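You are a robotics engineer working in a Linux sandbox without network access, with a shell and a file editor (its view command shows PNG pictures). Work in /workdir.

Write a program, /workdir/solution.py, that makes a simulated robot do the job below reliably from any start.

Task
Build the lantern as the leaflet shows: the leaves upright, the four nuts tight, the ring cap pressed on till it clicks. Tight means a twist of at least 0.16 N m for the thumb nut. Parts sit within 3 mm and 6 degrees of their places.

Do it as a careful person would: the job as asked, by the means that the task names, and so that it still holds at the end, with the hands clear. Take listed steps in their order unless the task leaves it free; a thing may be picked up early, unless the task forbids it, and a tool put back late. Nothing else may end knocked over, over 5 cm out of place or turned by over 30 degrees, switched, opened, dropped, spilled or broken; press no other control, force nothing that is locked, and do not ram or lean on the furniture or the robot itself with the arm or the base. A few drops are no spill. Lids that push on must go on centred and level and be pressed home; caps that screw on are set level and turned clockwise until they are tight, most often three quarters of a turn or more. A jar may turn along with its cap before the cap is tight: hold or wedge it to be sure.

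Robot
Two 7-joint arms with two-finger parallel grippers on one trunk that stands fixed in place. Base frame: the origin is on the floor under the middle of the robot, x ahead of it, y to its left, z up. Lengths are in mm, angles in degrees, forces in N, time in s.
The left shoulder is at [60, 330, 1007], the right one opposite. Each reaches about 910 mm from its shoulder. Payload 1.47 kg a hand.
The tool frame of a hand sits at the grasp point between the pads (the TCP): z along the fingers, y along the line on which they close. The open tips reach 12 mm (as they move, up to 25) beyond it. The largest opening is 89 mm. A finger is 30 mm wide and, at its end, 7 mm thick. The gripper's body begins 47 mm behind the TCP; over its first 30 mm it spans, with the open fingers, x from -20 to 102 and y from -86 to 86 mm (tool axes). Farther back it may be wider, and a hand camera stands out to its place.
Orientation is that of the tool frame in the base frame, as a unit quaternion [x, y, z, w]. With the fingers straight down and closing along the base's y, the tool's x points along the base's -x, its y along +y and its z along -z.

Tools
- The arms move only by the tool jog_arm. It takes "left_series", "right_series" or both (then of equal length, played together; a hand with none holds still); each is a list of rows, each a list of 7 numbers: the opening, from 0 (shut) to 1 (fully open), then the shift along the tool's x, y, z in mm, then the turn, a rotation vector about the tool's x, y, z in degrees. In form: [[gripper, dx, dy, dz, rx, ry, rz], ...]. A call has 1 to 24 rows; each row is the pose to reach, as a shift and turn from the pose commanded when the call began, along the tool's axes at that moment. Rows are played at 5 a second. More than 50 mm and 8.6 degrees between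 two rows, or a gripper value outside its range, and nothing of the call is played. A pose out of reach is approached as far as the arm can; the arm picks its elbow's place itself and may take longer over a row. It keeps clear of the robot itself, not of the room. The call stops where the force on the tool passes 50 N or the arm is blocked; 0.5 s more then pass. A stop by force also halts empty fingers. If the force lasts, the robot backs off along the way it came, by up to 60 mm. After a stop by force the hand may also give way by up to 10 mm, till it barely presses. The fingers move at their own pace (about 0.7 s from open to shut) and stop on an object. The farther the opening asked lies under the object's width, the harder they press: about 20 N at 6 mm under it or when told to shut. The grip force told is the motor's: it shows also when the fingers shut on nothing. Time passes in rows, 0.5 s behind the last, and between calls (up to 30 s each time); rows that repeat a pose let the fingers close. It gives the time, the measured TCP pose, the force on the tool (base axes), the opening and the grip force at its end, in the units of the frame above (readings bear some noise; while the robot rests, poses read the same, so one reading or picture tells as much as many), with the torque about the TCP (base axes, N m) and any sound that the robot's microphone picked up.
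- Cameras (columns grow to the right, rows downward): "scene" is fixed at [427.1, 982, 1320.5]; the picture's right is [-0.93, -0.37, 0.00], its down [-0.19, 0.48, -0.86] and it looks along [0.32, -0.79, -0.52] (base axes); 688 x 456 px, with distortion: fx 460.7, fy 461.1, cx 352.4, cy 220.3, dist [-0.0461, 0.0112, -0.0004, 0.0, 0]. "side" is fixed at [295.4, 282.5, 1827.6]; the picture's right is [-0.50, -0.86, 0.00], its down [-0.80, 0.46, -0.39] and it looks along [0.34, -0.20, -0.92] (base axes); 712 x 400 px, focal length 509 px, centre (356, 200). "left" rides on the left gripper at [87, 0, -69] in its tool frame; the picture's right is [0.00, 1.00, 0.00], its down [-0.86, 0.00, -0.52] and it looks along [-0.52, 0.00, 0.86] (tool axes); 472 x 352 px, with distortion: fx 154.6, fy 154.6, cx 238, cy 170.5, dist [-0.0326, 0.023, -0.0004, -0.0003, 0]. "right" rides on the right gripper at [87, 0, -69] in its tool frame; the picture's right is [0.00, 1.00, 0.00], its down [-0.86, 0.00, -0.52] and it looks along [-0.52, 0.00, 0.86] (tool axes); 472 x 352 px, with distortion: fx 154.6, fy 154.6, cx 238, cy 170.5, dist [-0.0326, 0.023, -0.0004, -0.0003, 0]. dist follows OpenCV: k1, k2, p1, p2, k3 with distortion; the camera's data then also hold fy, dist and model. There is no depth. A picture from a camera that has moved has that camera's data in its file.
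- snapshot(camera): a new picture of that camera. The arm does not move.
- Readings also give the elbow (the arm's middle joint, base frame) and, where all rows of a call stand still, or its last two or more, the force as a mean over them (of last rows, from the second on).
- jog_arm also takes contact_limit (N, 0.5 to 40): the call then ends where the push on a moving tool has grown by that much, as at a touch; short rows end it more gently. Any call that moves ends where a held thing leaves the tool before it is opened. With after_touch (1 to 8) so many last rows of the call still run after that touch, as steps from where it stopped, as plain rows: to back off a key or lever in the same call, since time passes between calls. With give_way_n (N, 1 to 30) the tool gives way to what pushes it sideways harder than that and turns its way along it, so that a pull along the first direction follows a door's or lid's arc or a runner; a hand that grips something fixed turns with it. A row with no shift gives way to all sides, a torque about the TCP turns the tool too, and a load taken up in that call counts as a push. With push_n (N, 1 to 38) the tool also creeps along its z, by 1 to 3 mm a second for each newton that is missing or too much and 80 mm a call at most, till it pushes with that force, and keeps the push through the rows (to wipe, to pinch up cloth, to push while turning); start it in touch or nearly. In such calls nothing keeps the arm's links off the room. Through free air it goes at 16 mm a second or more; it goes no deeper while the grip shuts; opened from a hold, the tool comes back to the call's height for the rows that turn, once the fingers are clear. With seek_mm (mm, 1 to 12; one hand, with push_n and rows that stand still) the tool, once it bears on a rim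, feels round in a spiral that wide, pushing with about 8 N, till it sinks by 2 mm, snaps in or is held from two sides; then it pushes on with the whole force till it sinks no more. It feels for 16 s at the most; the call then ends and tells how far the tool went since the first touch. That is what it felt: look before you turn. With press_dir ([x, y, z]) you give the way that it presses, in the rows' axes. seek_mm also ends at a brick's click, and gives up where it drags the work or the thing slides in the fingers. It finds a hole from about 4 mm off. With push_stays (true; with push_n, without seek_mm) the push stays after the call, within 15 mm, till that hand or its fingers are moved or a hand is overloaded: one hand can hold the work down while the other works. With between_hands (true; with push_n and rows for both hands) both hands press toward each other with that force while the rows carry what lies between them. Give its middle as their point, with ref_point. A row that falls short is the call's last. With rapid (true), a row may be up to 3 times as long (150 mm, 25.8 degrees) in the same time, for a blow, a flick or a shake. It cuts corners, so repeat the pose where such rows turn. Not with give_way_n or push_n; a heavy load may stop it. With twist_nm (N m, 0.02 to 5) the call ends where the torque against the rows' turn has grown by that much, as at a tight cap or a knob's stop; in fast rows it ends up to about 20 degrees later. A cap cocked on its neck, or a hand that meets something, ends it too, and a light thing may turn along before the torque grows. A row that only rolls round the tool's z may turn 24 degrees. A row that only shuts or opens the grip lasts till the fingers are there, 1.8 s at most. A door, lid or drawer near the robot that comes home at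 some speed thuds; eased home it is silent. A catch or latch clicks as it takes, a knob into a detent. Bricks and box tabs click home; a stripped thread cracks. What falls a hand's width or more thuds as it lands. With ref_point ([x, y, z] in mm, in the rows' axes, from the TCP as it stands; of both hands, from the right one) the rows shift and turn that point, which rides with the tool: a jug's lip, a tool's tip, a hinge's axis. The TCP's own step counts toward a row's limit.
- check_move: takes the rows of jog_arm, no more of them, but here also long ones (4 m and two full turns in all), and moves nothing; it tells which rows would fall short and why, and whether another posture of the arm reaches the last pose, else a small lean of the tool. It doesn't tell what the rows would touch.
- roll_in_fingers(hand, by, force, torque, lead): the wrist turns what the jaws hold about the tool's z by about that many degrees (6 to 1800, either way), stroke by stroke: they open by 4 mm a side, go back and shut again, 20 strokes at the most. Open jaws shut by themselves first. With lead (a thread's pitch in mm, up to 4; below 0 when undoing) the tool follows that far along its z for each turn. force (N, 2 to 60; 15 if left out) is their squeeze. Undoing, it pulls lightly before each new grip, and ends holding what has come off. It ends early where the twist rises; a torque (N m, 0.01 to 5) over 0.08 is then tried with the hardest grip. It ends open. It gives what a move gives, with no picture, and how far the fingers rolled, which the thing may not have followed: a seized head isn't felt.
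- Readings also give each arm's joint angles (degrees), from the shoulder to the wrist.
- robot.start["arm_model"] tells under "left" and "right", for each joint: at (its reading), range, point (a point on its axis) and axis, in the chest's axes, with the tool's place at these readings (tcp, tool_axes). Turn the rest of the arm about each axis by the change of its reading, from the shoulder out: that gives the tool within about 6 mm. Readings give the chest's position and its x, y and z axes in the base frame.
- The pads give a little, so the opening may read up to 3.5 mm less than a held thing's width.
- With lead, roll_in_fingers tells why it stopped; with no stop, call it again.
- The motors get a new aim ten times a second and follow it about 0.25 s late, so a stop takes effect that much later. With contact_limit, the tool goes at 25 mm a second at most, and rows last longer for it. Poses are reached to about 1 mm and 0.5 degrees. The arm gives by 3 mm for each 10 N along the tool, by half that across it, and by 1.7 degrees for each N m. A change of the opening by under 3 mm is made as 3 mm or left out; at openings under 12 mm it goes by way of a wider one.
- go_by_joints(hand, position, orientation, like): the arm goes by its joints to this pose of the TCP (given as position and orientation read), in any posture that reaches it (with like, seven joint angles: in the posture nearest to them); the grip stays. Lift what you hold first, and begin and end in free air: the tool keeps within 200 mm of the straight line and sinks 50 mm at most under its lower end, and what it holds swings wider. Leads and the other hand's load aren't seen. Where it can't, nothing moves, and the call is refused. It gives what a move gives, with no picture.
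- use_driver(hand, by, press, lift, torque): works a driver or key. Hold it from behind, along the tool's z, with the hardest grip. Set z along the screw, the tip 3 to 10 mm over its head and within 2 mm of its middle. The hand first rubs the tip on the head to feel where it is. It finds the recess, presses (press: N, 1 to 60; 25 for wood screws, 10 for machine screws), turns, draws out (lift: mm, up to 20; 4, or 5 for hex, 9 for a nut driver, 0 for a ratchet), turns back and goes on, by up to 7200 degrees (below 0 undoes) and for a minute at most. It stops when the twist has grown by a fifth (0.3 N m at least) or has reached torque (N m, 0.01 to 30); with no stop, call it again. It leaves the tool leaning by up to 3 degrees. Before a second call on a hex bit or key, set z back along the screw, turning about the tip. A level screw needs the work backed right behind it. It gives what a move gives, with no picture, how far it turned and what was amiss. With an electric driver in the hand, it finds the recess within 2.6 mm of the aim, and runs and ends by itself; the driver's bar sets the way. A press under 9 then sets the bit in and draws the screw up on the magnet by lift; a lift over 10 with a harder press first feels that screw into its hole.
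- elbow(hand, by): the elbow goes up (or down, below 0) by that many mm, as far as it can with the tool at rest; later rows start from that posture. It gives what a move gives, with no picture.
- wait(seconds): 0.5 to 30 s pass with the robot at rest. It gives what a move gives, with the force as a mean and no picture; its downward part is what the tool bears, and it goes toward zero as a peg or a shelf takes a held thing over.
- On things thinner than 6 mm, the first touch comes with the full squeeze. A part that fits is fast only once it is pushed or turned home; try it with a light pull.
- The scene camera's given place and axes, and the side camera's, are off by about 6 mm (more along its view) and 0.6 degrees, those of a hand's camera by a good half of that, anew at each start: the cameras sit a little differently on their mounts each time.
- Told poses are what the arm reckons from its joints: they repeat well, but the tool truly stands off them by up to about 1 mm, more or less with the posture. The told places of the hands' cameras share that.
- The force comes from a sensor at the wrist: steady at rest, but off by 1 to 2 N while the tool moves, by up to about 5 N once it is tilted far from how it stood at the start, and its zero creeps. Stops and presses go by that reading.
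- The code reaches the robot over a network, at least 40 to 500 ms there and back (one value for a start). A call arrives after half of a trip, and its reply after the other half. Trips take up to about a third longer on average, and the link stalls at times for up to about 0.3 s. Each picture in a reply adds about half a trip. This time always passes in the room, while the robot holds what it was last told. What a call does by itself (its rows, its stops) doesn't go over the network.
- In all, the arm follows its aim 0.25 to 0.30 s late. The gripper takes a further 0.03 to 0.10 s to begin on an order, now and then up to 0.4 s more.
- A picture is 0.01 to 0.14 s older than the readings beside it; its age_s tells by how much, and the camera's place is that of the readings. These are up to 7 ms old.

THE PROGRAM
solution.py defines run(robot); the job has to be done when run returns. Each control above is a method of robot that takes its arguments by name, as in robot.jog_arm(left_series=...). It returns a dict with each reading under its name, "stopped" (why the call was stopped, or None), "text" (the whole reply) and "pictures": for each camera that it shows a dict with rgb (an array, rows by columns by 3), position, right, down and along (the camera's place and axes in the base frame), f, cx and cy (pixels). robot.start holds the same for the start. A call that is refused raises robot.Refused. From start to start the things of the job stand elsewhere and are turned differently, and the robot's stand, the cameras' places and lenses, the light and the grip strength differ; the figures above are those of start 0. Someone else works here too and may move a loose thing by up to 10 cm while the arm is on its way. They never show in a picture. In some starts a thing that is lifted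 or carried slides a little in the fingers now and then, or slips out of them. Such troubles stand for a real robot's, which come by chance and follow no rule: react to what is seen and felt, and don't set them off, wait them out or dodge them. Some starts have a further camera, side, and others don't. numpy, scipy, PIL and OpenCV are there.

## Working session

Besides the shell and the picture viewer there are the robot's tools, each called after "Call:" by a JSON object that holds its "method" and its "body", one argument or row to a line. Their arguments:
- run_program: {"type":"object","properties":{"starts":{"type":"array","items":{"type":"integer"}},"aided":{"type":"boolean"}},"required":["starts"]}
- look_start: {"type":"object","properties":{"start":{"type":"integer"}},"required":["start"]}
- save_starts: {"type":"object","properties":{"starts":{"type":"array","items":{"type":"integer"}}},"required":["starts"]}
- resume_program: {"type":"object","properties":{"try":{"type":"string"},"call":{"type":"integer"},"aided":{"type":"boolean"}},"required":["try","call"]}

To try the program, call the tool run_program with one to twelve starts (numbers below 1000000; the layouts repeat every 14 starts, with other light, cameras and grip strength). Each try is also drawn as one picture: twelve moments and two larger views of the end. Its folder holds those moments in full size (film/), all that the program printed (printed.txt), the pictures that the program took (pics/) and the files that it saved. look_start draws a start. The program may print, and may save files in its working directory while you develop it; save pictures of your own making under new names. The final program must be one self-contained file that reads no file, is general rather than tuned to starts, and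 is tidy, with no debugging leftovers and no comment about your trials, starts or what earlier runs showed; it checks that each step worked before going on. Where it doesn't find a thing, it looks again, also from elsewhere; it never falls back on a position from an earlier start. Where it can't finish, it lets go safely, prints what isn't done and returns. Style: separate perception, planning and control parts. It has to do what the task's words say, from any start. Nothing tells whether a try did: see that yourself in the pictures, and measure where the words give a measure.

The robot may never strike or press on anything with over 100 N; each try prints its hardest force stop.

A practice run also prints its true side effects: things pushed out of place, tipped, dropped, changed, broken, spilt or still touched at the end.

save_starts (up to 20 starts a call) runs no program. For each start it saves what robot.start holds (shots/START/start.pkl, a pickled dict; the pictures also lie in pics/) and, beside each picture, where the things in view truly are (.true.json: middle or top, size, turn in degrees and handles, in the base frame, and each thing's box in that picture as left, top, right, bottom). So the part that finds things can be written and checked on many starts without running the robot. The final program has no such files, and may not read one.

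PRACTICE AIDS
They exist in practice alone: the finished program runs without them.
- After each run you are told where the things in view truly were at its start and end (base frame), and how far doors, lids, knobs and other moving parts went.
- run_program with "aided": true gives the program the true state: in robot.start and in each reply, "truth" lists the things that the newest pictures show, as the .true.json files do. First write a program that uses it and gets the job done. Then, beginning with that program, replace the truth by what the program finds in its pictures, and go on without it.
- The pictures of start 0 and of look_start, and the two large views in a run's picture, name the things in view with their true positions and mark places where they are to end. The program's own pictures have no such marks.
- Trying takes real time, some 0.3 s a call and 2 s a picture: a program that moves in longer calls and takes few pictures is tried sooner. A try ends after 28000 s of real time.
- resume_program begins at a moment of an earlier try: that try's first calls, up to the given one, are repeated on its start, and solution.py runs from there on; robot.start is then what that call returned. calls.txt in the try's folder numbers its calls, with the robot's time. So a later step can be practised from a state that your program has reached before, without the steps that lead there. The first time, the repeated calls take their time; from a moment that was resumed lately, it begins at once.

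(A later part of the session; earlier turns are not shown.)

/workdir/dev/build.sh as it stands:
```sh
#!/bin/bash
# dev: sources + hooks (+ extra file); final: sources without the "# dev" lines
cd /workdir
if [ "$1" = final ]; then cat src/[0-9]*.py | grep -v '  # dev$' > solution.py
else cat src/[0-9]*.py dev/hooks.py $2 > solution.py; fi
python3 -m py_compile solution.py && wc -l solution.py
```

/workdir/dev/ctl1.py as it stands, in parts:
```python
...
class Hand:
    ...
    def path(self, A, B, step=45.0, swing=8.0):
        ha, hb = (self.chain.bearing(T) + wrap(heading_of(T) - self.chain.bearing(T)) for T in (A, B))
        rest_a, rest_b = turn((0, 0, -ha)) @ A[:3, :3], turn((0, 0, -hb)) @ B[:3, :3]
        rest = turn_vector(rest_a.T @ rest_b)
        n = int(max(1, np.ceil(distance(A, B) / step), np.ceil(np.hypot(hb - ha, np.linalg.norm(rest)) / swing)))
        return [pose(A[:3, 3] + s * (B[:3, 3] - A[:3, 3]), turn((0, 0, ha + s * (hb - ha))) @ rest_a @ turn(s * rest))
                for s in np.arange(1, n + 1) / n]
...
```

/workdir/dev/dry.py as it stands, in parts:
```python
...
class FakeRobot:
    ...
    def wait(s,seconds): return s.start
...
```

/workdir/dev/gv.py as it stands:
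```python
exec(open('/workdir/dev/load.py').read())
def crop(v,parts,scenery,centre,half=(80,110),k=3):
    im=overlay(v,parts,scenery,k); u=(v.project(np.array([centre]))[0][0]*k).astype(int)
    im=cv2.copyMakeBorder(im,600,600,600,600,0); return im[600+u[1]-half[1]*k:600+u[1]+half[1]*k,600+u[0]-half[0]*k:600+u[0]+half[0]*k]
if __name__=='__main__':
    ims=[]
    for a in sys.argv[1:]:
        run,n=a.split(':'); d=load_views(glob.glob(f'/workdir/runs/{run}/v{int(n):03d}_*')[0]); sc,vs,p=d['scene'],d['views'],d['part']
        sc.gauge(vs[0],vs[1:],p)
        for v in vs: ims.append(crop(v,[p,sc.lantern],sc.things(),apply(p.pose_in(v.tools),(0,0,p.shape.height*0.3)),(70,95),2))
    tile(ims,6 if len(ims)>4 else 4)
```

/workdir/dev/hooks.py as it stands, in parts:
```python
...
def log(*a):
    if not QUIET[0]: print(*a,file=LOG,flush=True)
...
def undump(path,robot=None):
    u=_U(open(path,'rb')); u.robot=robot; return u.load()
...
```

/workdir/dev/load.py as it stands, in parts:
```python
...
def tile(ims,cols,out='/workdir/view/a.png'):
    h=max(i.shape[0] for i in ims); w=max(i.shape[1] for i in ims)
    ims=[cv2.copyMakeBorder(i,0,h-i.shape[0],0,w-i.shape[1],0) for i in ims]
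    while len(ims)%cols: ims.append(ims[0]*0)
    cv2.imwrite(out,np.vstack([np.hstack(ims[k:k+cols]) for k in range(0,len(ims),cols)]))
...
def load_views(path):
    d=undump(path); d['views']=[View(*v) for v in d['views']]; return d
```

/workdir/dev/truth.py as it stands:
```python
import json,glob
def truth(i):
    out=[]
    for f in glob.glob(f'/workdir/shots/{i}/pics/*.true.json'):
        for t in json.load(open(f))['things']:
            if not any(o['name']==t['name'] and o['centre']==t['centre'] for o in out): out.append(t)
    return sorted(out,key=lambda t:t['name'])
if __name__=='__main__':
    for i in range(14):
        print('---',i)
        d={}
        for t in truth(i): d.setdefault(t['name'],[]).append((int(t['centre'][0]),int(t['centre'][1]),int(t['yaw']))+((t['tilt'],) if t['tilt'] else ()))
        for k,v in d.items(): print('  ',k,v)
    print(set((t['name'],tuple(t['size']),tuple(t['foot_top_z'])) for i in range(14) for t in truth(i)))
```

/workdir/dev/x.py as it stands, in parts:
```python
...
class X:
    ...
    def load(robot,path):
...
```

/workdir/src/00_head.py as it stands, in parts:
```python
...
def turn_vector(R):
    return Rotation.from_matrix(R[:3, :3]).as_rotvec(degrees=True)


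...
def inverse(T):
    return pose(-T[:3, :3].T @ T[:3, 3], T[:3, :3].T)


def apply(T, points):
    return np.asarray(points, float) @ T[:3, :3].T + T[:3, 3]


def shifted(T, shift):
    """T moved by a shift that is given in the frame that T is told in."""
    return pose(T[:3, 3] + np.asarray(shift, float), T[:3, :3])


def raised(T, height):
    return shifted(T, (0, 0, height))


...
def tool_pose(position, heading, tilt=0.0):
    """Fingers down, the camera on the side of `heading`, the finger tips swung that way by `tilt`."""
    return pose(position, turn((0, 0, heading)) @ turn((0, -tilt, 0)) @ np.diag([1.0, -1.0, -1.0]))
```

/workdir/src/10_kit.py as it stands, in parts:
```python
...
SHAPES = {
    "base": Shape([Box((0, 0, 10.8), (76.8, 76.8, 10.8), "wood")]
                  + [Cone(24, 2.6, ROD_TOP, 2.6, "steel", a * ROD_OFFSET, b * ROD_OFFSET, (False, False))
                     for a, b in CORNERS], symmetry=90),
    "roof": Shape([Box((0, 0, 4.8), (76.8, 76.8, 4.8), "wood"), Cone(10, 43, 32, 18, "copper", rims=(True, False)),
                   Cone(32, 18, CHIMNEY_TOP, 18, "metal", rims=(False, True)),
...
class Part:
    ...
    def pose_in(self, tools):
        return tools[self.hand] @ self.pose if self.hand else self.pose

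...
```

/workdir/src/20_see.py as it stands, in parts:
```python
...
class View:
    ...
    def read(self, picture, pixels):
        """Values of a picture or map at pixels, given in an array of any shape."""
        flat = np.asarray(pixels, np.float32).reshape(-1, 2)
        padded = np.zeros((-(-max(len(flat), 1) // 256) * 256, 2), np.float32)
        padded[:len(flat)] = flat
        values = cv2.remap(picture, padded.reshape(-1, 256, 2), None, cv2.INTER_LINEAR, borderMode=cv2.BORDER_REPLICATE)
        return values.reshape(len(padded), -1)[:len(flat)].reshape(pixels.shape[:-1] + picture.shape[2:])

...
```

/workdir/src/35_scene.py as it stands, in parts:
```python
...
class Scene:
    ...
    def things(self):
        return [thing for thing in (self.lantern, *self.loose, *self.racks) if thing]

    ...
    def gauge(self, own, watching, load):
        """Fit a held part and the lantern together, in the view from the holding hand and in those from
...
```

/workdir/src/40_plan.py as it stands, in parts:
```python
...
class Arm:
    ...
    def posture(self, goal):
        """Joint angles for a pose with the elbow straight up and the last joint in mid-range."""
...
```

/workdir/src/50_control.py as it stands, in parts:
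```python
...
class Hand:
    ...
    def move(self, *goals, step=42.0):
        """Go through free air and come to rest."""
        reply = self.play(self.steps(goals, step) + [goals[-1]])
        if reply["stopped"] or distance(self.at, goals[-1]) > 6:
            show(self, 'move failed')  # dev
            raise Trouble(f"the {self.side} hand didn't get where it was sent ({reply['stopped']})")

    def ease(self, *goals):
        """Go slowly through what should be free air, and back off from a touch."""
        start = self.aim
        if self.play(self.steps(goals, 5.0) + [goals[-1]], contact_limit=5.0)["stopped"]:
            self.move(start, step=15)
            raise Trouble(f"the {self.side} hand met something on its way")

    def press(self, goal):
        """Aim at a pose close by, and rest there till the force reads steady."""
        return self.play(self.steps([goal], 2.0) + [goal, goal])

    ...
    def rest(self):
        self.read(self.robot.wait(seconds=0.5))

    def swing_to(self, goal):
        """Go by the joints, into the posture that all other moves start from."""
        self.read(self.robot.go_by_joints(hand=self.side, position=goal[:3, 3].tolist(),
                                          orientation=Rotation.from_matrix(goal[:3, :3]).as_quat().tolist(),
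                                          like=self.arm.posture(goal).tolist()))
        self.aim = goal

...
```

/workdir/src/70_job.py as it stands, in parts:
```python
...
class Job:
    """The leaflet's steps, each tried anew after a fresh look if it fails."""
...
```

```bash
cd /workdir; grep -h "shut" runs/013_start[018]/log.txt | cut -c1-150 | head -50; grep -h -o "stopped: .*" runs/013_start*/log.txt | sed 's/[0-9.]\+/N/g' | cut -c1-220 | sort | uniq -c | sort -rn | head; grep -h "stopped" runs/013_start1/log.txt | head -3
```

```text
  shut l t 134.7 [582.3 206.6 769. ] d [-0.13  0.19  0.56] F [-0.4 -0.2 -0.2] M [ 0.03 -0.04  0.  ] w 24.1
  shut l t 171.0 [605.8  32.2 768. ] d [ 0.08  0.25 -0.44] F [-0.5  0.  -0.3] M [-0.01 -0.05  0.  ] w 23.7
  shut l t 207.4 [540.1  82.9 801.3] d [-0.8  -0.61 -0.35] F [-0.1 -0.1 -0.1] M [0.05 0.01 0.01] w 41.4
  shut l t 241.7 [711.   18.5 896.9] d [-0.83 -0.88 -1.21] F [-0.1  1.2  0. ] M [-0.05 -0.03  0.03] w 5.9
  shut l t 379.2 [630.8 552.9 770.2] d [ 0.17 -0.5   0.76] F [0.3 0.  0.2] M [-0.02  0.02  0.  ] w 53.6
  shut l t 457.0 [524.8 480.8 801.1] d [-0.87 -0.02 -0.55] F [ 0.3 -0.1 -0.1] M [0.03 0.04 0.  ] w 41.4
  shut r t 518.4 [ 639.9 -347.5  862.3] d [0.28 1.15 0.96] F [ 0.3 -1.2 -0.3] M [0.15 0.09 0.02] w 24.1
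  shut r t 591.6 [ 659.6 -286.4  863. ] d [-0.61 -0.25 -1.07] F [-0.3 -1.8  0.6] M [ 0.23 -0.01  0.12] w 24.1
  shut r t 661.9 [ 595.7 -258.5  860.1] d [-0.7   0.56  0.19] F [ 0.2 -0.8 -0.5] M [ 0.07 -0.01  0.02] w 24.1
  shut r t 762.4 [ 573.3 -317.4  862.2] d [ 0.05 -0.36 -1.85] F [-0.3 -0.1  0.1] M [ 0.01 -0.07  0.03] w 24.1
  shut l t 827.5 [691.9 355.5 864.3] d [ 0.85 -0.03  2.82] F [-0.3  0.  -0.2] M [-0.08 -0.03  0.03] w 3.0
  shut l t 890.8 [689.3 308.5 861. ] d [ 0.41  0.08 -0.5 ] F [-0.4 -0.4 -0.1] M [-0.16  0.01  0.19] w 3.3
  shut l t 970.9 [696.3 453.  860.9] d [-0.68  1.18 -0.59] F [-0.8  1.  -0.2] M [ 0.03  0.06 -0.17] w 3.3
  shut l t 1036.3 [692.  403.3 862.5] d [-0.78  0.03 -0.3 ] F [-0.1 -0.2 -0.4] M [-0.17  0.03 -0.17] w 3.3
  shut l t 1102.7 [ 636.4 -128.9  801.4] d [-0.14  0.06 -0.43] F [-0.2  0.  -0.1] M [ 0.04 -0.1  -0.01] w 35.5
  shut l t 1162.5 [524.3 375.5 769.2] d [-0.81 -0.22  0.76] F [-0.2  0.   1.2] M [-0.01 -0.02  0.  ] w 22.9
  shut r t 1405.7 [ 517.5 -121.8  768.1] d [-0.26  0.26 -0.34] F [-0.5  0.3  0. ] M [-0.04 -0.06  0.  ] w 23.3
  shut l t 1665.8 [554.5 271.7 768.6] d [0.17 0.08 0.16] F [-0.1  0.  -0.4] M [ 0.   -0.02  0.  ] w 23.3
  shut l t 1921.3 [851.4 221.7 772.3] d [ 0.57 -0.26 -0.3 ] F [ 0.4  0.3 -0.3] M [-0.04  0.05 -0.01] w 23.7
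  shut l t 1959.7 [525.3 271.3 768.1] d [ 0.05 -0.43 -0.34] F [ 0.3  0.  -0.7] M [0.01 0.04 0.01] w 24.1
  shut l t 2189.4 [731.8 221.8 765.1] d [-0.37  0.05  0.21] F [ 0.2  0.  -0.6] M [-0.02 -0.02  0.02] w 47.7
  shut l t 142.2 [598.2 139.3 769. ] d [-0.22 -0.1   0.56] F [ 0.  -0.4  0.3] M [ 0.05 -0.01  0.  ] w 24.0
  shut r t 197.3 [552.9 118.2 768.8] d [ 0.96 -0.09  0.36] F [-0.2  0.   0.3] M [-0.02 -0.02  0.  ] w 23.0
  shut l t 244.8 [508.7 205.1 802.5] d [-1.82 -0.75  0.85] F [ 0.  -0.3  0. ] M [ 0.04 -0.02 -0.01] w 41.6
  shut l t 276.1 [669.1 139.7 895. ] d [-0.44 -0.17  0.32] F [-0.2 -0.8  0.4] M [ 0.04  0.04 -0.01] w 6.1
  shut l t 421.3 [616.4 603.3 769.1] d [ 0.16 -0.   -0.34] F [-0.2 -0.4  2.9] M [0.05 0.05 0.  ] w 53.8
  shut l t 554.6 [614.5 605.  770.3] d [0.1  0.17 0.86] F [-0.1 -0.6  1. ] M [ 0.09 -0.05 -0.01] w 53.1
  shut l t 631.0 [524.7 345.3 802.2] d [-0.07  0.41  0.55] F [ 0.  -0.8  1. ] M [ 0.11 -0.01  0.  ] w 41.6
  shut r t 694.3 [ 684.8 -230.1  861.2] d [ 0.11 -0.3  -0.14] F [ 0.8 -0.2  0.4] M [ 0.05 -0.08  0.01] w 24.0
  shut r t 774.5 [ 697.7 -288.8  864.6] d [-0.01  0.27  0.51] F [ 0.  -0.1  0.3] M [ 0.07 -0.01  0.02] w 24.0
  shut r t 853.6 [ 751.8 -213.7  866.4] d [1.19 0.57 2.32] F [0.  0.  0.1] M [ 0.    0.04 -0.04] w 24.0
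  shut r t 991.6 [ 760.6 -279.   863.4] d [-0.37 -0.08 -0.2 ] F [ 0.8 -0.9 -0.1] M [-0.03  0.05 -0.01] w 24.0
  shut l t 1074.3 [739.8 466.4 866.5] d [ 0.19 -0.28  3.61] F [ 0.1 -3.2  0.6] M [-0.2   0.03 -0.19] w 3.2
  shut l t 1140.5 [741.7 421.6 863.7] d [0.41 0.42 0.84] F [ 0.2 -1.8  0.2] M [-0.04  0.04  0.15] w 3.2
  shut l t 1206.2 [736.1 516.2 863.8] d [-0.11 -0.05 -0.27] F [ 0.3 -2.1  0.4] M [-0.11  0.06 -0.27] w 3.2
  shut l t 140.3 [591.1 205.2 770.3] d [ 0.16 -0.43  0.86] F [-0.2 -0.1  2.8] M [0.05 0.09 0.  ] w 53.6
  shut l t 183.7 [712.1  27.9 769.4] d [ 0.53  0.29 -1.61] F [ 0.3 -0.4 -0.1] M [0.06 0.05 0.01] w 23.9
  shut r t 237.0 [683.7 -39.6 767.8] d [-1.29  0.09 -0.64] F [-0.5 -0.2  0.1] M [ 0.02 -0.08 -0.01] w 23.9
  shut l t 286.0 [624.4 126.4 768.4] d [ 0.75  0.64 -0.04] F [-0.1 -0.2  0.1] M [ 0.03 -0.03  0.01] w 22.8
  shut l t 317.6 [790.3  49.3 899.3] d [0.46 0.17 0.42] F [ 0.  -1.4 -0.2] M [0.02 0.14 0.  ] w 6.1
  shut l t 455.7 [604.2 142.1 894.8] d [-0.27  0.28  0.12] F [-0.4 -0.3  0.6] M [ 0.01 -0.06 -0.02] w 6.1
  shut l t 594.2 [584.7 540.4 769.6] d [-0.1   0.    0.16] F [ 0.1 -0.1  0.5] M [ 0.01 -0.02  0.01] w 53.6
  shut l t 667.8 [609.  281.5 801.8] d [-1.42  0.01  0.15] F [ 0.1 -0.3  0.4] M [0.04 0.   0.  ] w 41.2
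  shut r t 730.2 [ 594.6 -377.8  860.9] d [-0.13  0.62 -0.44] F [-0.1 -0.3  0.5] M [ 0.01 -0.11 -0.02] w 23.9
  shut r t 797.8 [ 668.9 -390.   860.5] d [1.1  0.37 0.59] F [-0.5 -0.1 -0.3] M [ 0.01 -0.06 -0.01] w 23.9
  shut r t 1032.4 [ 650.  -454.2  864.4] d [-1.61 -0.14  0.35] F [-1.1  0.1 -0.1] M [-0.07 -0.14 -0.03] w 23.9
  shut r t 1114.2 [ 585.9 -439.4  864. ] d [1.46 0.17 0.15] F [-1.5  0.6 -0.1] M [-0.05 -0.12  0.05] w 23.9
  shut l t 1197.0 [744.4 266.9 862.1] d [-1.41  0.32 -0.72] F [-0.5 -1.3  1.2] M [-0.14 -0.12 -0.06] w 2.9
      8 stopped: the twist at the wrist rose to the torque asked for
  stopped l t 161.3 [525.1  15.3 768.7] d [0. 0. 0.] F [ 0.3 -0.4  0.4] M [0.05 0.03 0.  ] w 23.7 stopped in row 12 (left hand): the force on the tool changed by as much as was asked; the commanded pose now lies on the row's line, as far along as the tool got
  set down 0.3 l t 161.3 [525.1  15.3 768.7] d [0. 0. 0.] F [ 0.3 -0.4  0.4] M [0.05 0.03 0.  ] w 23.7 stopped in row 12 (left hand): the force on the tool changed by as much as was asked; the commanded pose now lies on the row's line, as far along as the tool got
  stopped r t 214.8 [525.3 -60.1 769. ] d [0. 0. 0.] F [0.1 0.1 0.5] M [-0.01 -0.02  0.  ] w 23.0 stopped in row 12 (right hand): the force on the tool changed by as much as was asked; the commanded pose now lies on the row's line, as far along as the tool got
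```

```bash
cd /workdir; python3 dev/sum.py 013_start1 013_start8 2>&1 | cut -c1-260; grep -n -B3 -A8 "LOST" runs/013_start1/log.txt | cut -c1-420
```

```text
# 013_start1
  STOCK [716, 207, 740, 0, 0, 10] {} t 118.1
c01 nut L t0 down 0.3
 nut R t0 down 0.6
 candle L t0 down 0.8
  TOW left tilt 0 !! posture [ 131.6 23.3 -153. 123.3 10.7 77.9 -25.6]
  STOCK [592, 151, 740, 0, 0, -11] {} t 402.1
c02 dish L t0 !!LOST l t 424.6 [616.2 602.8 882.9] d [0. 0. 0.] F [ 0.1 -0.3 -0.2] M [0.03 0.03 0. ] w 0.0 stopped in row 4 (l !!TROUBLE Trouble('the dish has left the fingers') !! posture [-68.1 -29.4 41.6 123. 19.4 80.4 -33.7]
  STOCK [592, 151, 740, 0, 0, -11] {} t 536.4
c03 dish L t0 v010 g(-0.8,1.1,-0.6°|92,87) v011 g(0.2,-0.4,0.5°|58,84) -0s -0s -0 o(0.4|86) o(0.5|86) OK 608
c04 candle L t0 v014 g(0.9,0.4,-0.8°|86,92) v015 g(-2.4,1.6,1.4°|72,86) v016 g(-0.3,0.0,0.4°|69,83) -1 o(-0.6|83) o(-0.5|84) OK 674
c05 post R t6 v019 g(0.8,-0.4,-0.7°|88,87) 15s 11s 11s 0 o(0.2|90) o(0.5|89) OK 748
c06 post R t30 v022 g(0.7,1.4,-0.7°|47,84) 141 30s 13s -1 o(0.2|27) o(0.8|28) OK 828
c07 post R t30 v025 g(-0.8,1.6,-0.5°|55,76) 78s 31s 31s 24s 4 4s 4s 4s 4 4s 4s 3s 4s 4s 4s -0 o(-0.0|42) o(2.7|42) OK 966
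c08 post R t42 v028 g(2.9,-0.0,0.3°|73,67) v029 g(-0.8,0.9,0.0°|75,67) 84s 31 4s 2 0 o(-0.2|73) o(4.4|73) OK 1049
c09 pane L t6 v032 g(-1.2,1.9,0.7°|88,71) 2 o(-0.2|96) o(0.3|96) OK 1114
c10 pane L t6 v035 g(-0.2,-0.3,-0.3°|95,71) 1 o(0.1|100) o(0.4|100) OK 1179
c11 pane L t12 v038 g(0.8,-1.6,0.3°|96,69) 3s 1 o(-0.2|95) o(-0.1|97) OK 1251
c12 pane L t12 !!move failed l t 1265.2 [ 730.6 555.6 1032.7] d [-2.57 -6.01 -0.1 ] F [ 0.4 -0.4 0.2] M [0.05 0.07 0. ] w 22.1  !!TROUBLE Trouble("the left hand didn't get where it was sent (None)") !!move failed l t 1271.5 [ 416.2 424.5 1050.1] d [-3.8 -5.5 0
# 013_start8
  STOCK [877, 53, 740, 0, 0, 50] {} t 120.5
c01 dish L t0 down 0.9
 nut L t12 down -1.2
 nut R t0 down -0.8
 nut L t0 down 1.9
  TOW left tilt 30 !! posture [ 22.6 -24.8 -31.3 123.6 -12.8 78.2 -3.7]
  STOCK [604, 60, 740, 0, 0, 45] {} t 445.6
  TOW left tilt 0
  STOCK [611, 87, 740, 0, 0, 42] {} t 575.8
c02 dish L t0 v011 g(0.8,0.2,0.9°|99,81) v012 g(0.4,-0.1,-0.4°|59,77) 1s 0s -0 o(0.8|68) o(1.0|68) OK 646
c03 candle L t0 v015 g(0.0,-0.2,-1.3°|89,83) v016 g(-2.8,5.1,2.1°|81,80) v017 g(-0.6,0.3,0.3°|79,75) -1 o(0.0|92) o(0.1|92) OK 710
c04 post R t6 v020 g(-0.7,0.6,0.2°|82,82) 20s -1 o(-0.2|77) o(0.2|77) OK 773
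c05 post R t0 v023 g(-0.7,12.3,-0.2°|66,68) v024 g(-2.1,3.4,2.8°|65,65) v025 g(-1.1,-1.0,0.5°|68,67) 104 101s 104s 105s 102s 100 102s 100s 96 84s 85 86 63s 65s 23s 23s 25s v026 g(-0.9,0.5,2.0°|68,65) v027 g(0.4,0.2,-0.1°|66,67) 112 108s 92s 91s 94s 88 91s 91s 
c06 post R t30 v030 g(2.1,1.4,-0.9°|62,81) 34s 16s 4 2 0 o(0.7|56) o(4.8|56) OK 1089
c07 post R t24 v033 g(0.4,0.7,-1.3°|51,77) 58s 14s 8s 9 2s 1 o(-0.7|23) o(4.0|22) OK 1174
c08 pane L t6 v036 g(0.4,1.2,0.4°|63,68) 20 20 20 20s 19 20 20 20 v037 g(0.2,1.5,-0.8°|63,68) 18 18 18 18 18s 18s 18 18 18 18s 18s 18 18s 18s 18 18s 18s 18 18s 18s 18s 18s 18s 18s 18s 18s 18 19s 18s !!TROUBLE Trouble("the pane doesn't go into its place") !!Tra
58-  v007 pre_dish dish est-true [0.4 0.4 0. ] yaw None tilt 0 foot 740.0
59-  confirm dish [616.24 603.3  740.    -0.    -0.     0.  ] moved [-0.13 -0.15  0.  ] sup 0.94
60-  shut l t 421.3 [616.4 603.3 769.1] d [ 0.16 -0.   -0.34] F [-0.2 -0.4  2.9] M [0.05 0.05 0.  ] w 53.8
61:LOST l t 424.6 [616.2 602.8 882.9] d [0. 0. 0.] F [ 0.1 -0.3 -0.2] M [0.03 0.03 0.  ] w 0.0 stopped in row 4 (left hand): the held thing left the tool; the commanded pose is now the measured one
62-TROUBLE Trouble('the dish has left the fingers')
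63-  posture [-68.1 -29.4  41.6 123.   19.4  80.4 -33.7]
64-  confirm roof [740.41 -65.46 740.    -0.    -0.    83.74] moved [-0.09  0.03 -0.  ] sup 0.85
65-  confirm post [ 684.8  -228.96  746.      0.04   -0.05  101.49] moved [ 0.11 -0.13 -0.  ] sup 0.75
66-  confirm post [ 771.53 -277.11  746.      0.07    0.14  105.04] moved [ 0.15 -0.17 -0.  ] sup 0.95
67-  confirm post [ 756.74 -212.52  746.      0.13    0.12  101.68] moved [-0.29  0.05  0.  ] sup 0.64
68-  confirm post [ 698.7  -293.08  746.      0.39    0.22  101.58] moved [-0.49 -0.13  0.  ] sup 0.70
69-  confirm pane [735.43 563.95 745.99   0.89   0.33   3.18] moved [-0.55 -0.73 -0.01] sup 0.85
```

```bash
cd /workdir; cat > dev/e_servo.py <<'EOF'
def run(robot):
    job=Job(robot); h=job.rig.hands[1]
    def d(tag):
        log(tag,'t',h.reply['t'],'d',h.at[:3,3]-h.aim[:3,3],turn_vector(h.at@inverse(h.aim)),'F',h.force)
    for k in job.rig.hands: k.swing_to(k.arm.park)
    d('park'); h.swing_to(h.arm.park); d('park again')
    for T in (tool_pose((600,150,1040),0),tool_pose((740,200,1040),20,30),tool_pose((560,60,1040),120,0)):
        h.move(T); d('arrive'); h.rest(); d('rest'); h.read(robot.wait(seconds=2)); d('rest 2')
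        h.ease(raised(T,-15)); d('down 15')
        h.ease(raised(T,-30)); d('down 30')
        for s in ((1,0,0),(1,1,0),(0,1,0),(0,0,0),(-.5,0,0),(-1,0,0),(-1.5,0,0)):
            h.press(shifted(raised(T,-30),s)); d('side %s'%(s,))
        for z in (-50,-70,-90): h.ease(raised(T,z)); d('down %d'%-z)
        h.move(T); d('up')
    h.move(h.arm.park); d('park'); log(h.joints-h.arm.posture(h.arm.park)); h.swing_to(h.arm.park); d('swung'); log(h.joints-h.arm.posture(h.arm.park))
EOF
dev/build.sh dev dev/e_servo.py; python3 - <<'EOF'
import sys; sys.path.insert(0,'/workdir/dev')
from truth import truth
print({(t['name'],t['tilt']) for s in range(14) for t in truth(s)})
EOF
```

```text
1990 solution.py
{('lantern roof', 0), ('candle dish', 0), ('leaf pane', 1), ('ring cap', 0), ('lantern candle', 0), ('lantern base', 0), ('corner post', 0), ('thumb nut', 0)}
```

Call:
{"method": "run_program", "body": {
  "starts": [7],
  "aided": true
}}

```text
start 7: the program ran to its end; ended at 86 s after 53 calls; force stops 0; side effects: none; picture: runs/014_start7/film.png
truly, at the start (base frame, mm): lantern base middle [596.0, -64.0, 822.0], turned 166.0 degrees; candle dish middle [735.0, 649.0, 750.0], turned 121.0 degrees; lantern candle middle [767.0, 238.0, 778.0], turned 160.0 degrees; corner post middle [655.0, -220.0, 808.0], turned 58.0 degrees; leaf pane middle [680.0, 511.0, 805.0], turned 0.0 degrees; corner post middle [620.0, -276.0, 808.0], turned 58.0 degrees; leaf pane middle [680.0, 463.0, 805.0], turned 0.0 degrees; corner post middle [718.0, -259.0, 808.0], turned 58.0 degrees; leaf pane middle [680.0, 415.0, 805.0], turned 0.0 degrees; corner post middle [683.0, -315.0, 808.0], turned 58.0 degrees; leaf pane middle [680.0, 367.0, 805.0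], turned 0.0 degrees; lantern roof middle [843.0, -38.0, 774.0], turned -55.0 degrees; ring cap middle [537.0, 398.0, 767.0], turned 50.0 degrees; thumb nut middle [592.0, 90.0, 748.0], turned 27.0 degrees; thumb nut middle [705.0, 240.0, 748.0], turned 62.0 degrees; thumb nut middle [550.0, 320.0, 748.0], turned 6.0 degrees
truly, at the end (base frame, mm): lantern base middle [596.0, -64.0, 822.0], turned 166.0 degrees; candle dish middle [735.0, 649.0, 750.0], turned 121.0 degrees; lantern candle middle [767.0, 238.0, 778.0], turned 160.0 degrees; corner post middle [655.0, -220.0, 808.0], turned 58.0 degrees; leaf pane middle [680.0, 511.0, 805.0], turned 0.0 degrees; corner post middle [620.0, -276.0, 808.0], turned 58.0 degrees; leaf pane middle [680.0, 463.0, 805.0], turned 0.0 degrees; corner post middle [718.0, -259.0, 808.0], turned 58.0 degrees; leaf pane middle [680.0, 415.0, 805.0], turned 0.0 degrees; corner post middle [683.0, -315.0, 808.0], turned 58.0 degrees; leaf pane middle [680.0, 367.0, 805.0], turned 0.0 degrees; lantern roof middle [843.0, -38.0, 774.0], turned -55.0 degrees; ring cap middle [537.0, 398.0, 767.0], turned 50.0 degrees; thumb nut middle [592.0, 90.0, 748.0], turned 27.0 degrees; thumb nut middle [705.0, 240.0, 748.0], turned 62.0 degrees; thumb nut middle [550.0, 320.0, 748.0], turned 6.0 degrees
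```

```bash
cd /workdir; cat runs/014_start7/log.txt | sed 's/  */ /g'
```

```text
park t 6.9 d [-0.2 0. -0.2] [ 0. -0.11 0. ] F [ 0.1 -0.1 0.1]
park again t 7.8 d [0. 0. 0.1] [ 0. -0.23 -0.11] F [0.1 0. 0.2]
arrive t 10.3 d [-0.1 -0.1 0.4] [ 0. -0.23 -0.11] F [ 0. -0.2 0.2]
rest t 11.4 d [ 0. 0.2 -0.1] [ 0. -0.11 -0.11] F [ 0. -0.2 0.1]
rest 2 t 14.0 d [ 0. 0.1 -0.1] [ 0. -0.11 -0.11] F [ 0. -0.2 0.1]
down 15 t 15.4 d [ 0.1 -0.1 -0.3] [ 0. -0.11 -0.11] F [-0.1 0. 0.3]
down 30 t 16.8 d [ 0. -0.2 -0.1] [ 0. -0.11 -0.11] F [ 0.2 -0.1 0.1]
side (1, 0, 0) t 18.0 d [0.4 0. 0.4] [ 0. -0.11 -0.11] F [ 0.2 -0.1 0.3]
side (1, 1, 0) t 19.2 d [0.2 0.4 0.2] [ 0. -0.11 -0.11] F [0. 0. 0.2]
side (0, 1, 0) t 20.4 d [-0.5 -0.2 0.2] [ 0. -0.11 -0.11] F [0. 0.1 0.3]
side (0, 0, 0) t 21.6 d [0.3 0.3 0.3] [ 0. -0.11 -0.11] F [-0.1 0. 0.2]
side (-0.5, 0, 0) t 22.8 d [-0.6 -0.1 0.4] [ 0. -0.11 -0.11] F [ 0. -0.1 0. ]
side (-1, 0, 0) t 24.1 d [0. 0. 0.4] [ 0. -0.11 -0.11] F [ 0. 0. -0.1]
side (-1.5, 0, 0) t 25.3 d [0.5 0. 0.4] [ 0. -0.11 -0.11] F [0. 0. 0.]
down 50 t 27.1 d [0.2 0.1 0.1] [ 0. -0.11 -0.11] F [-0.2 -0.2 0.2]
down 70 t 28.7 d [ 0.1 0.1 -0.4] [ 0. -0.11 -0.11] F [0. 0.1 0.2]
down 90 t 30.3 d [ 0.4 -0.1 0. ] [ 0. -0.11 -0.11] F [0.1 0. 0.3]
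up t 31.7 d [ 0.2 -0.1 0.2] [ 0. -0.23 -0.11] F [-0.1 0.1 0.2]
arrive t 33.9 d [-0.2 0. 0.5] [-0.07 0.11 -0.23] F [-0.2 -1.9 -0.5]
rest t 35.0 d [-0.1 0. 0.1] [ 0.04 0.13 -0.2 ] F [-0.1 -1.7 -0.5]
rest 2 t 37.6 d [-0.1 0. 0.2] [-0.07 0.11 -0.23] F [-0.2 -1.7 -0.5]
down 15 t 39.0 d [ 0.1 0. -0.2] [ 0.04 0.13 -0.2 ] F [ 0.1 -2. -0.2]
down 30 t 40.4 d [0. 0. 0.2] [ 0.04 0.13 -0.2 ] F [ 0. -1.9 -0.3]
side (1, 0, 0) t 41.6 d [-0.1 -0.2 0.1] [-0.07 0.11 -0.23] F [ 0. -1.8 -0.1]
side (1, 1, 0) t 42.8 d [-0.4 -0.1 0.1] [-0.07 0.11 -0.23] F [-0.1 -1.9 0. ]
side (0, 1, 0) t 44.0 d [0.6 0.1 0.2] [-0.07 0.11 -0.23] F [ 0.2 -2. 0.1]
side (0, 0, 0) t 45.3 d [0. 0.4 0.2] [-0.07 0.11 -0.23] F [ 0. -1.9 0.1]
side (-0.5, 0, 0) t 46.5 d [0.6 0.4 0.1] [-0.07 0.11 -0.23] F [ 0.2 -1.9 0.1]
side (-1, 0, 0) t 47.7 d [-0.3 -0.2 0.2] [-0.07 0.11 -0.23] F [ 0. -1.9 -0.1]
side (-1.5, 0, 0) t 48.9 d [ 0.2 -0.2 0.1] [-0.07 0.11 -0.23] F [-0.1 -2. -0.1]
down 50 t 50.7 d [ 0. -0.2 -0.5] [ 0.04 0.13 -0.2 ] F [-0.2 -2.1 -0.1]
down 70 t 52.4 d [-0.6 0.1 -0.1] [ 0.04 0.13 -0.2 ] F [-0.2 -2. -0.4]
down 90 t 54.0 d [-0.1 0.1 -0.1] [ 0.04 0.13 -0.2 ] F [-0.2 -2.2 -0.2]
up t 55.5 d [-0.4 -0.4 0.4] [-0.07 0.11 -0.23] F [ 0. -1.9 -0.4]
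arrive t 59.8 d [ 0. 0.5 -0.3] [ 0.06 0.1 -0.1 ] F [0.3 0.1 0.2]
rest t 60.8 d [ 0.2 0.4 -0.3] [ 0.06 0.1 -0.26] F [0.3 0.1 0.2]
rest 2 t 63.4 d [ 0.1 0.4 -0.3] [ 0.06 0.1 -0.26] F [0.3 0. 0.2]
down 15 t 64.8 d [ 0.3 0.3 -0.1] [ 0.06 0.1 -0.26] F [0.2 0.1 0.1]
down 30 t 66.2 d [ 0.3 0.1 -0.2] [ 0.06 0.1 -0.26] F [-0.1 -0.1 0.2]
side (1, 0, 0) t 67.4 d [ 0.1 -0.3 -0.1] [ 0.06 0.1 -0.26] F [ 0.2 -0.2 0.2]
side (1, 1, 0) t 68.6 d [-0.5 -0.1 0. ] [ 0.06 0.1 -0.26] F [ 0. -0.1 0. ]
side (0, 1, 0) t 69.8 d [-0.3 0.6 -0.1] [ 0.06 0.1 -0.26] F [0.1 0.1 0.2]
side (0, 0, 0) t 71.1 d [ 0.1 0.1 -0.2] [ 0.06 0.1 -0.26] F [0. 0.1 0.2]
side (-0.5, 0, 0) t 72.3 d [ 0.6 0.1 -0.2] [ 0.06 0.1 -0.26] F [0. 0.1 0.2]
side (-1, 0, 0) t 73.5 d [-0.2 -0.2 -0.1] [ 0.06 0.1 -0.26] F [0.1 0.1 0.2]
side (-1.5, 0, 0) t 74.7 d [ 0.3 -0.2 -0.2] [ 0.06 0.1 -0.26] F [0.1 0. 0.2]
down 50 t 76.5 d [0.3 0. 0. ] [ 0.06 0.1 -0.26] F [-0.1 0. 0.3]
down 70 t 78.2 d [ 0.6 -0.2 -0.2] [ 0.06 0.1 -0.26] F [-0.1 0. 0.2]
down 90 t 79.8 d [ 0.6 -0.4 -0.2] [ 0.06 0.1 -0.26] F [-0.1 0.2 0.3]
up t 81.2 d [0.1 0. 0.2] [ 0.06 0.1 -0.26] F [0. 0. 0.2]
park t 85.0 d [ 0. -0.3 0.1] [ 0. -0.34 0.11] F [-0.1 -0.1 0.3]
[ 28.01 -2.37 -23.2 0.03 -8.99 0.44 8.61]
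swung t 86.3 d [-0.1 0.1 -0.1] [ 0. -0.23 0.23] F [0. 0. 0.5]
[ 0.91 -0.17 -0.8 0.23 -0.29 -0.26 0.41]
```

```bash
cd /workdir; grep -h leads runs/013_start*/log.txt | grep -v '\[\]'; grep -h "roll " runs/013_start0/log.txt | cut -c1-330 | head -4; grep -h "press " runs/013_start[03]/log.txt | cut -c1-200; python3 - <<'EOF'
exec(open('/workdir/dev/load.py').read())
j=undump('/workdir/runs/013_start0/c17.pkl')
print([ (k,v) for k,v in j.rig.hands[1].reply.items() if k!='text' and not k.startswith(('left_','right_'))])
EOF
grep -i -h "heard" runs/0*/calls.txt | head -3; tail -5 runs/013_start0/calls.txt | cut -c1-250
```

```text
  leads [1.45 1.91 1.12 1.  ]
  leads [1.93 1.98 1.   1.  ]
  leads [1.58 1.   1.   1.02]
  leads [1.74 1.   1.   1.  ]
  leads [1.29 1.   0.96 1.  ]
  leads [0.93 1.   1.09 1.  ]
  leads [1.   0.65 1.07 0.68]
  leads [0.89 1.09 1.   1.  ]
  leads [1.   0.99 0.62 1.  ]
  leads [0.97 1.   1.   1.  ]
  roll l t 1273.2 [611.6 208.1 927.1] d [0. 0. 0.] F [ 0.1 -0.1 -0.5] M [0.01 0.01 0.01] w 35.1 fingers rolled: 1030.0 strokes: 7
  roll l t 1342.1 [612.3 208.1 924.6] d [0. 0. 0.] F [ 0.1 -0.1 -0.4] M [0.01 0.   0.  ] w 35.1 fingers rolled: 1090.0 strokes: 7
  roll l t 1373.7 [611.8 208.2 924.3] d [0. 0. 0.] F [-0.3  0.  -0.6] M [ 0.   -0.05  0.  ] w 35.5 fingers rolled: 183.0 strokes: 4 stopped: the twist at the wrist rose to the torque asked for
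  roll r t 1506.8 [598.1  45.1 927.5] d [0. 0. 0.] F [-0.2  0.3  0.1] M [-0.03 -0.04 -0.01] w 35.1 fingers rolled: 1070.0 strokes: 7
  press 4.7 l t 2221.5 [607.6 126.7 973.4] d [-0.06 -0.37  3.6 ] F [-2.4 -0.8  3.9] M [-0.04  0.12  0.02] w 47.7
  press 4.4 l t 2222.7 [607.5 126.7 973.1] d [-0.16 -0.37  5.3 ] F [-3.2 -0.8  6.5] M [0.01 0.24 0.01] w 47.7
  press 4.1 l t 2224.0 [607.4 126.6 972.8] d [-0.26 -0.47  7.  ] F [-4.3 -0.3  9.3] M [0.02 0.26 0.01] w 47.7
  press -1.2 l t 2225.2 [607.2 126.8 967.5] d [-0.46 -0.27  3.7 ] F [-4.4 -0.1  5. ] M [-0.02  0.01  0.02] w 47.7
  press -1.4 l t 2226.4 [607.2 126.7 967.3] d [-0.46 -0.37  5.5 ] F [-5.2  0.6  6.4] M [0.05 0.04 0.01] w 47.7
  press -1.6 l t 2227.6 [607.2 126.7 967.1] d [-0.46 -0.37  7.3 ] F [-5.4  0.2  9.4] M [-0.01  0.04  0.02] w 47.7
  press -2.5 l t 2228.9 [607.  126.6 966.2] d [-0.66 -0.47  8.4 ] F [-7.2  0.5 11.2] M [0.01 0.06 0.01] w 47.7 heard: snap
  press 1.6 l t 2178.4 [574.6  48.3 968.3] d [-0.07 -0.26  3.2 ] F [ 0.1 -1.3  5.5] M [ 0.02 -0.06  0.03] w 47.5
  press 1.4 l t 2179.7 [574.6  48.3 968.1] d [-0.07 -0.26  5.  ] F [-1.8 -1.3  8.2] M [ 0.01 -0.01  0.02] w 47.5
  press 0.3 l t 2180.9 [574.6  47.9 967. ] d [-0.07 -0.66  5.9 ] F [-2.5 -0.7  9.8] M [0.08 0.03 0.03] w 47.5 heard: snap
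[('stopped', None), ('t', 2172.4), ("left joints allow a turn about the tool's z of", [190.0, -180.0]), ('chest position', [-0.2, -0.0, 1007.0]), ('chest axes', [[1.0, 0.0, 0.0], [0.0, 1.0, 0.0], [0.0, 0.0, 1.0]])]
769 2232.4 s snapshot
770 2232.6 s snapshot
771 2233.8 s jog_arm
772 2238.6 s jog_arm
773 2242.8 s jog_arm
```

```bash
cd /workdir; cat > /tmp/g2.py <<'EOF'
exec(open('/workdir/dev/gv.py').read().split("if __name__")[0])
ims=[]
for a in sys.argv[1:]:
    run,n=a.split(':'); d=load_views(glob.glob(f'/workdir/runs/{run}/v{int(n):03d}_*')[0]); sc,vs,p=d['scene'],d['views'],d['part']
    for q in sc.loose: q.shape=SHAPES[q.kind]
    sc.gauge(vs[0],vs[1:],p)
    for v in vs: ims.append(crop(v,[p,sc.lantern],sc.things(),apply(p.pose_in(v.tools),(0,0,-20)),(100,85),3))
tile(ims,2)
EOF
python3 /tmp/g2.py 013_start0:61 013_start3:44 | cut -c1-200
```

```text
  gauge 0 part [ 1.04  0.05  0.03  0.   -0.01 -0.25] base [ 0.17 -1.07 -0.    0.   -0.   -0.38] sup [0.49 0.71] [0.49 0.4  0.4  0.43 0.36 0.15 0.04 0.05 0.03 0.04]
  gauge 0 part [-0.37  0.64 -0.24  0.04 -0.04  0.02] base [-0.36 -1.15  0.    0.   -0.   -0.26] sup [0.69 0.58] [0.64 0.59 0.64 0.64 0.64 0.08 0.08 0.05 0.05 0.05]
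```

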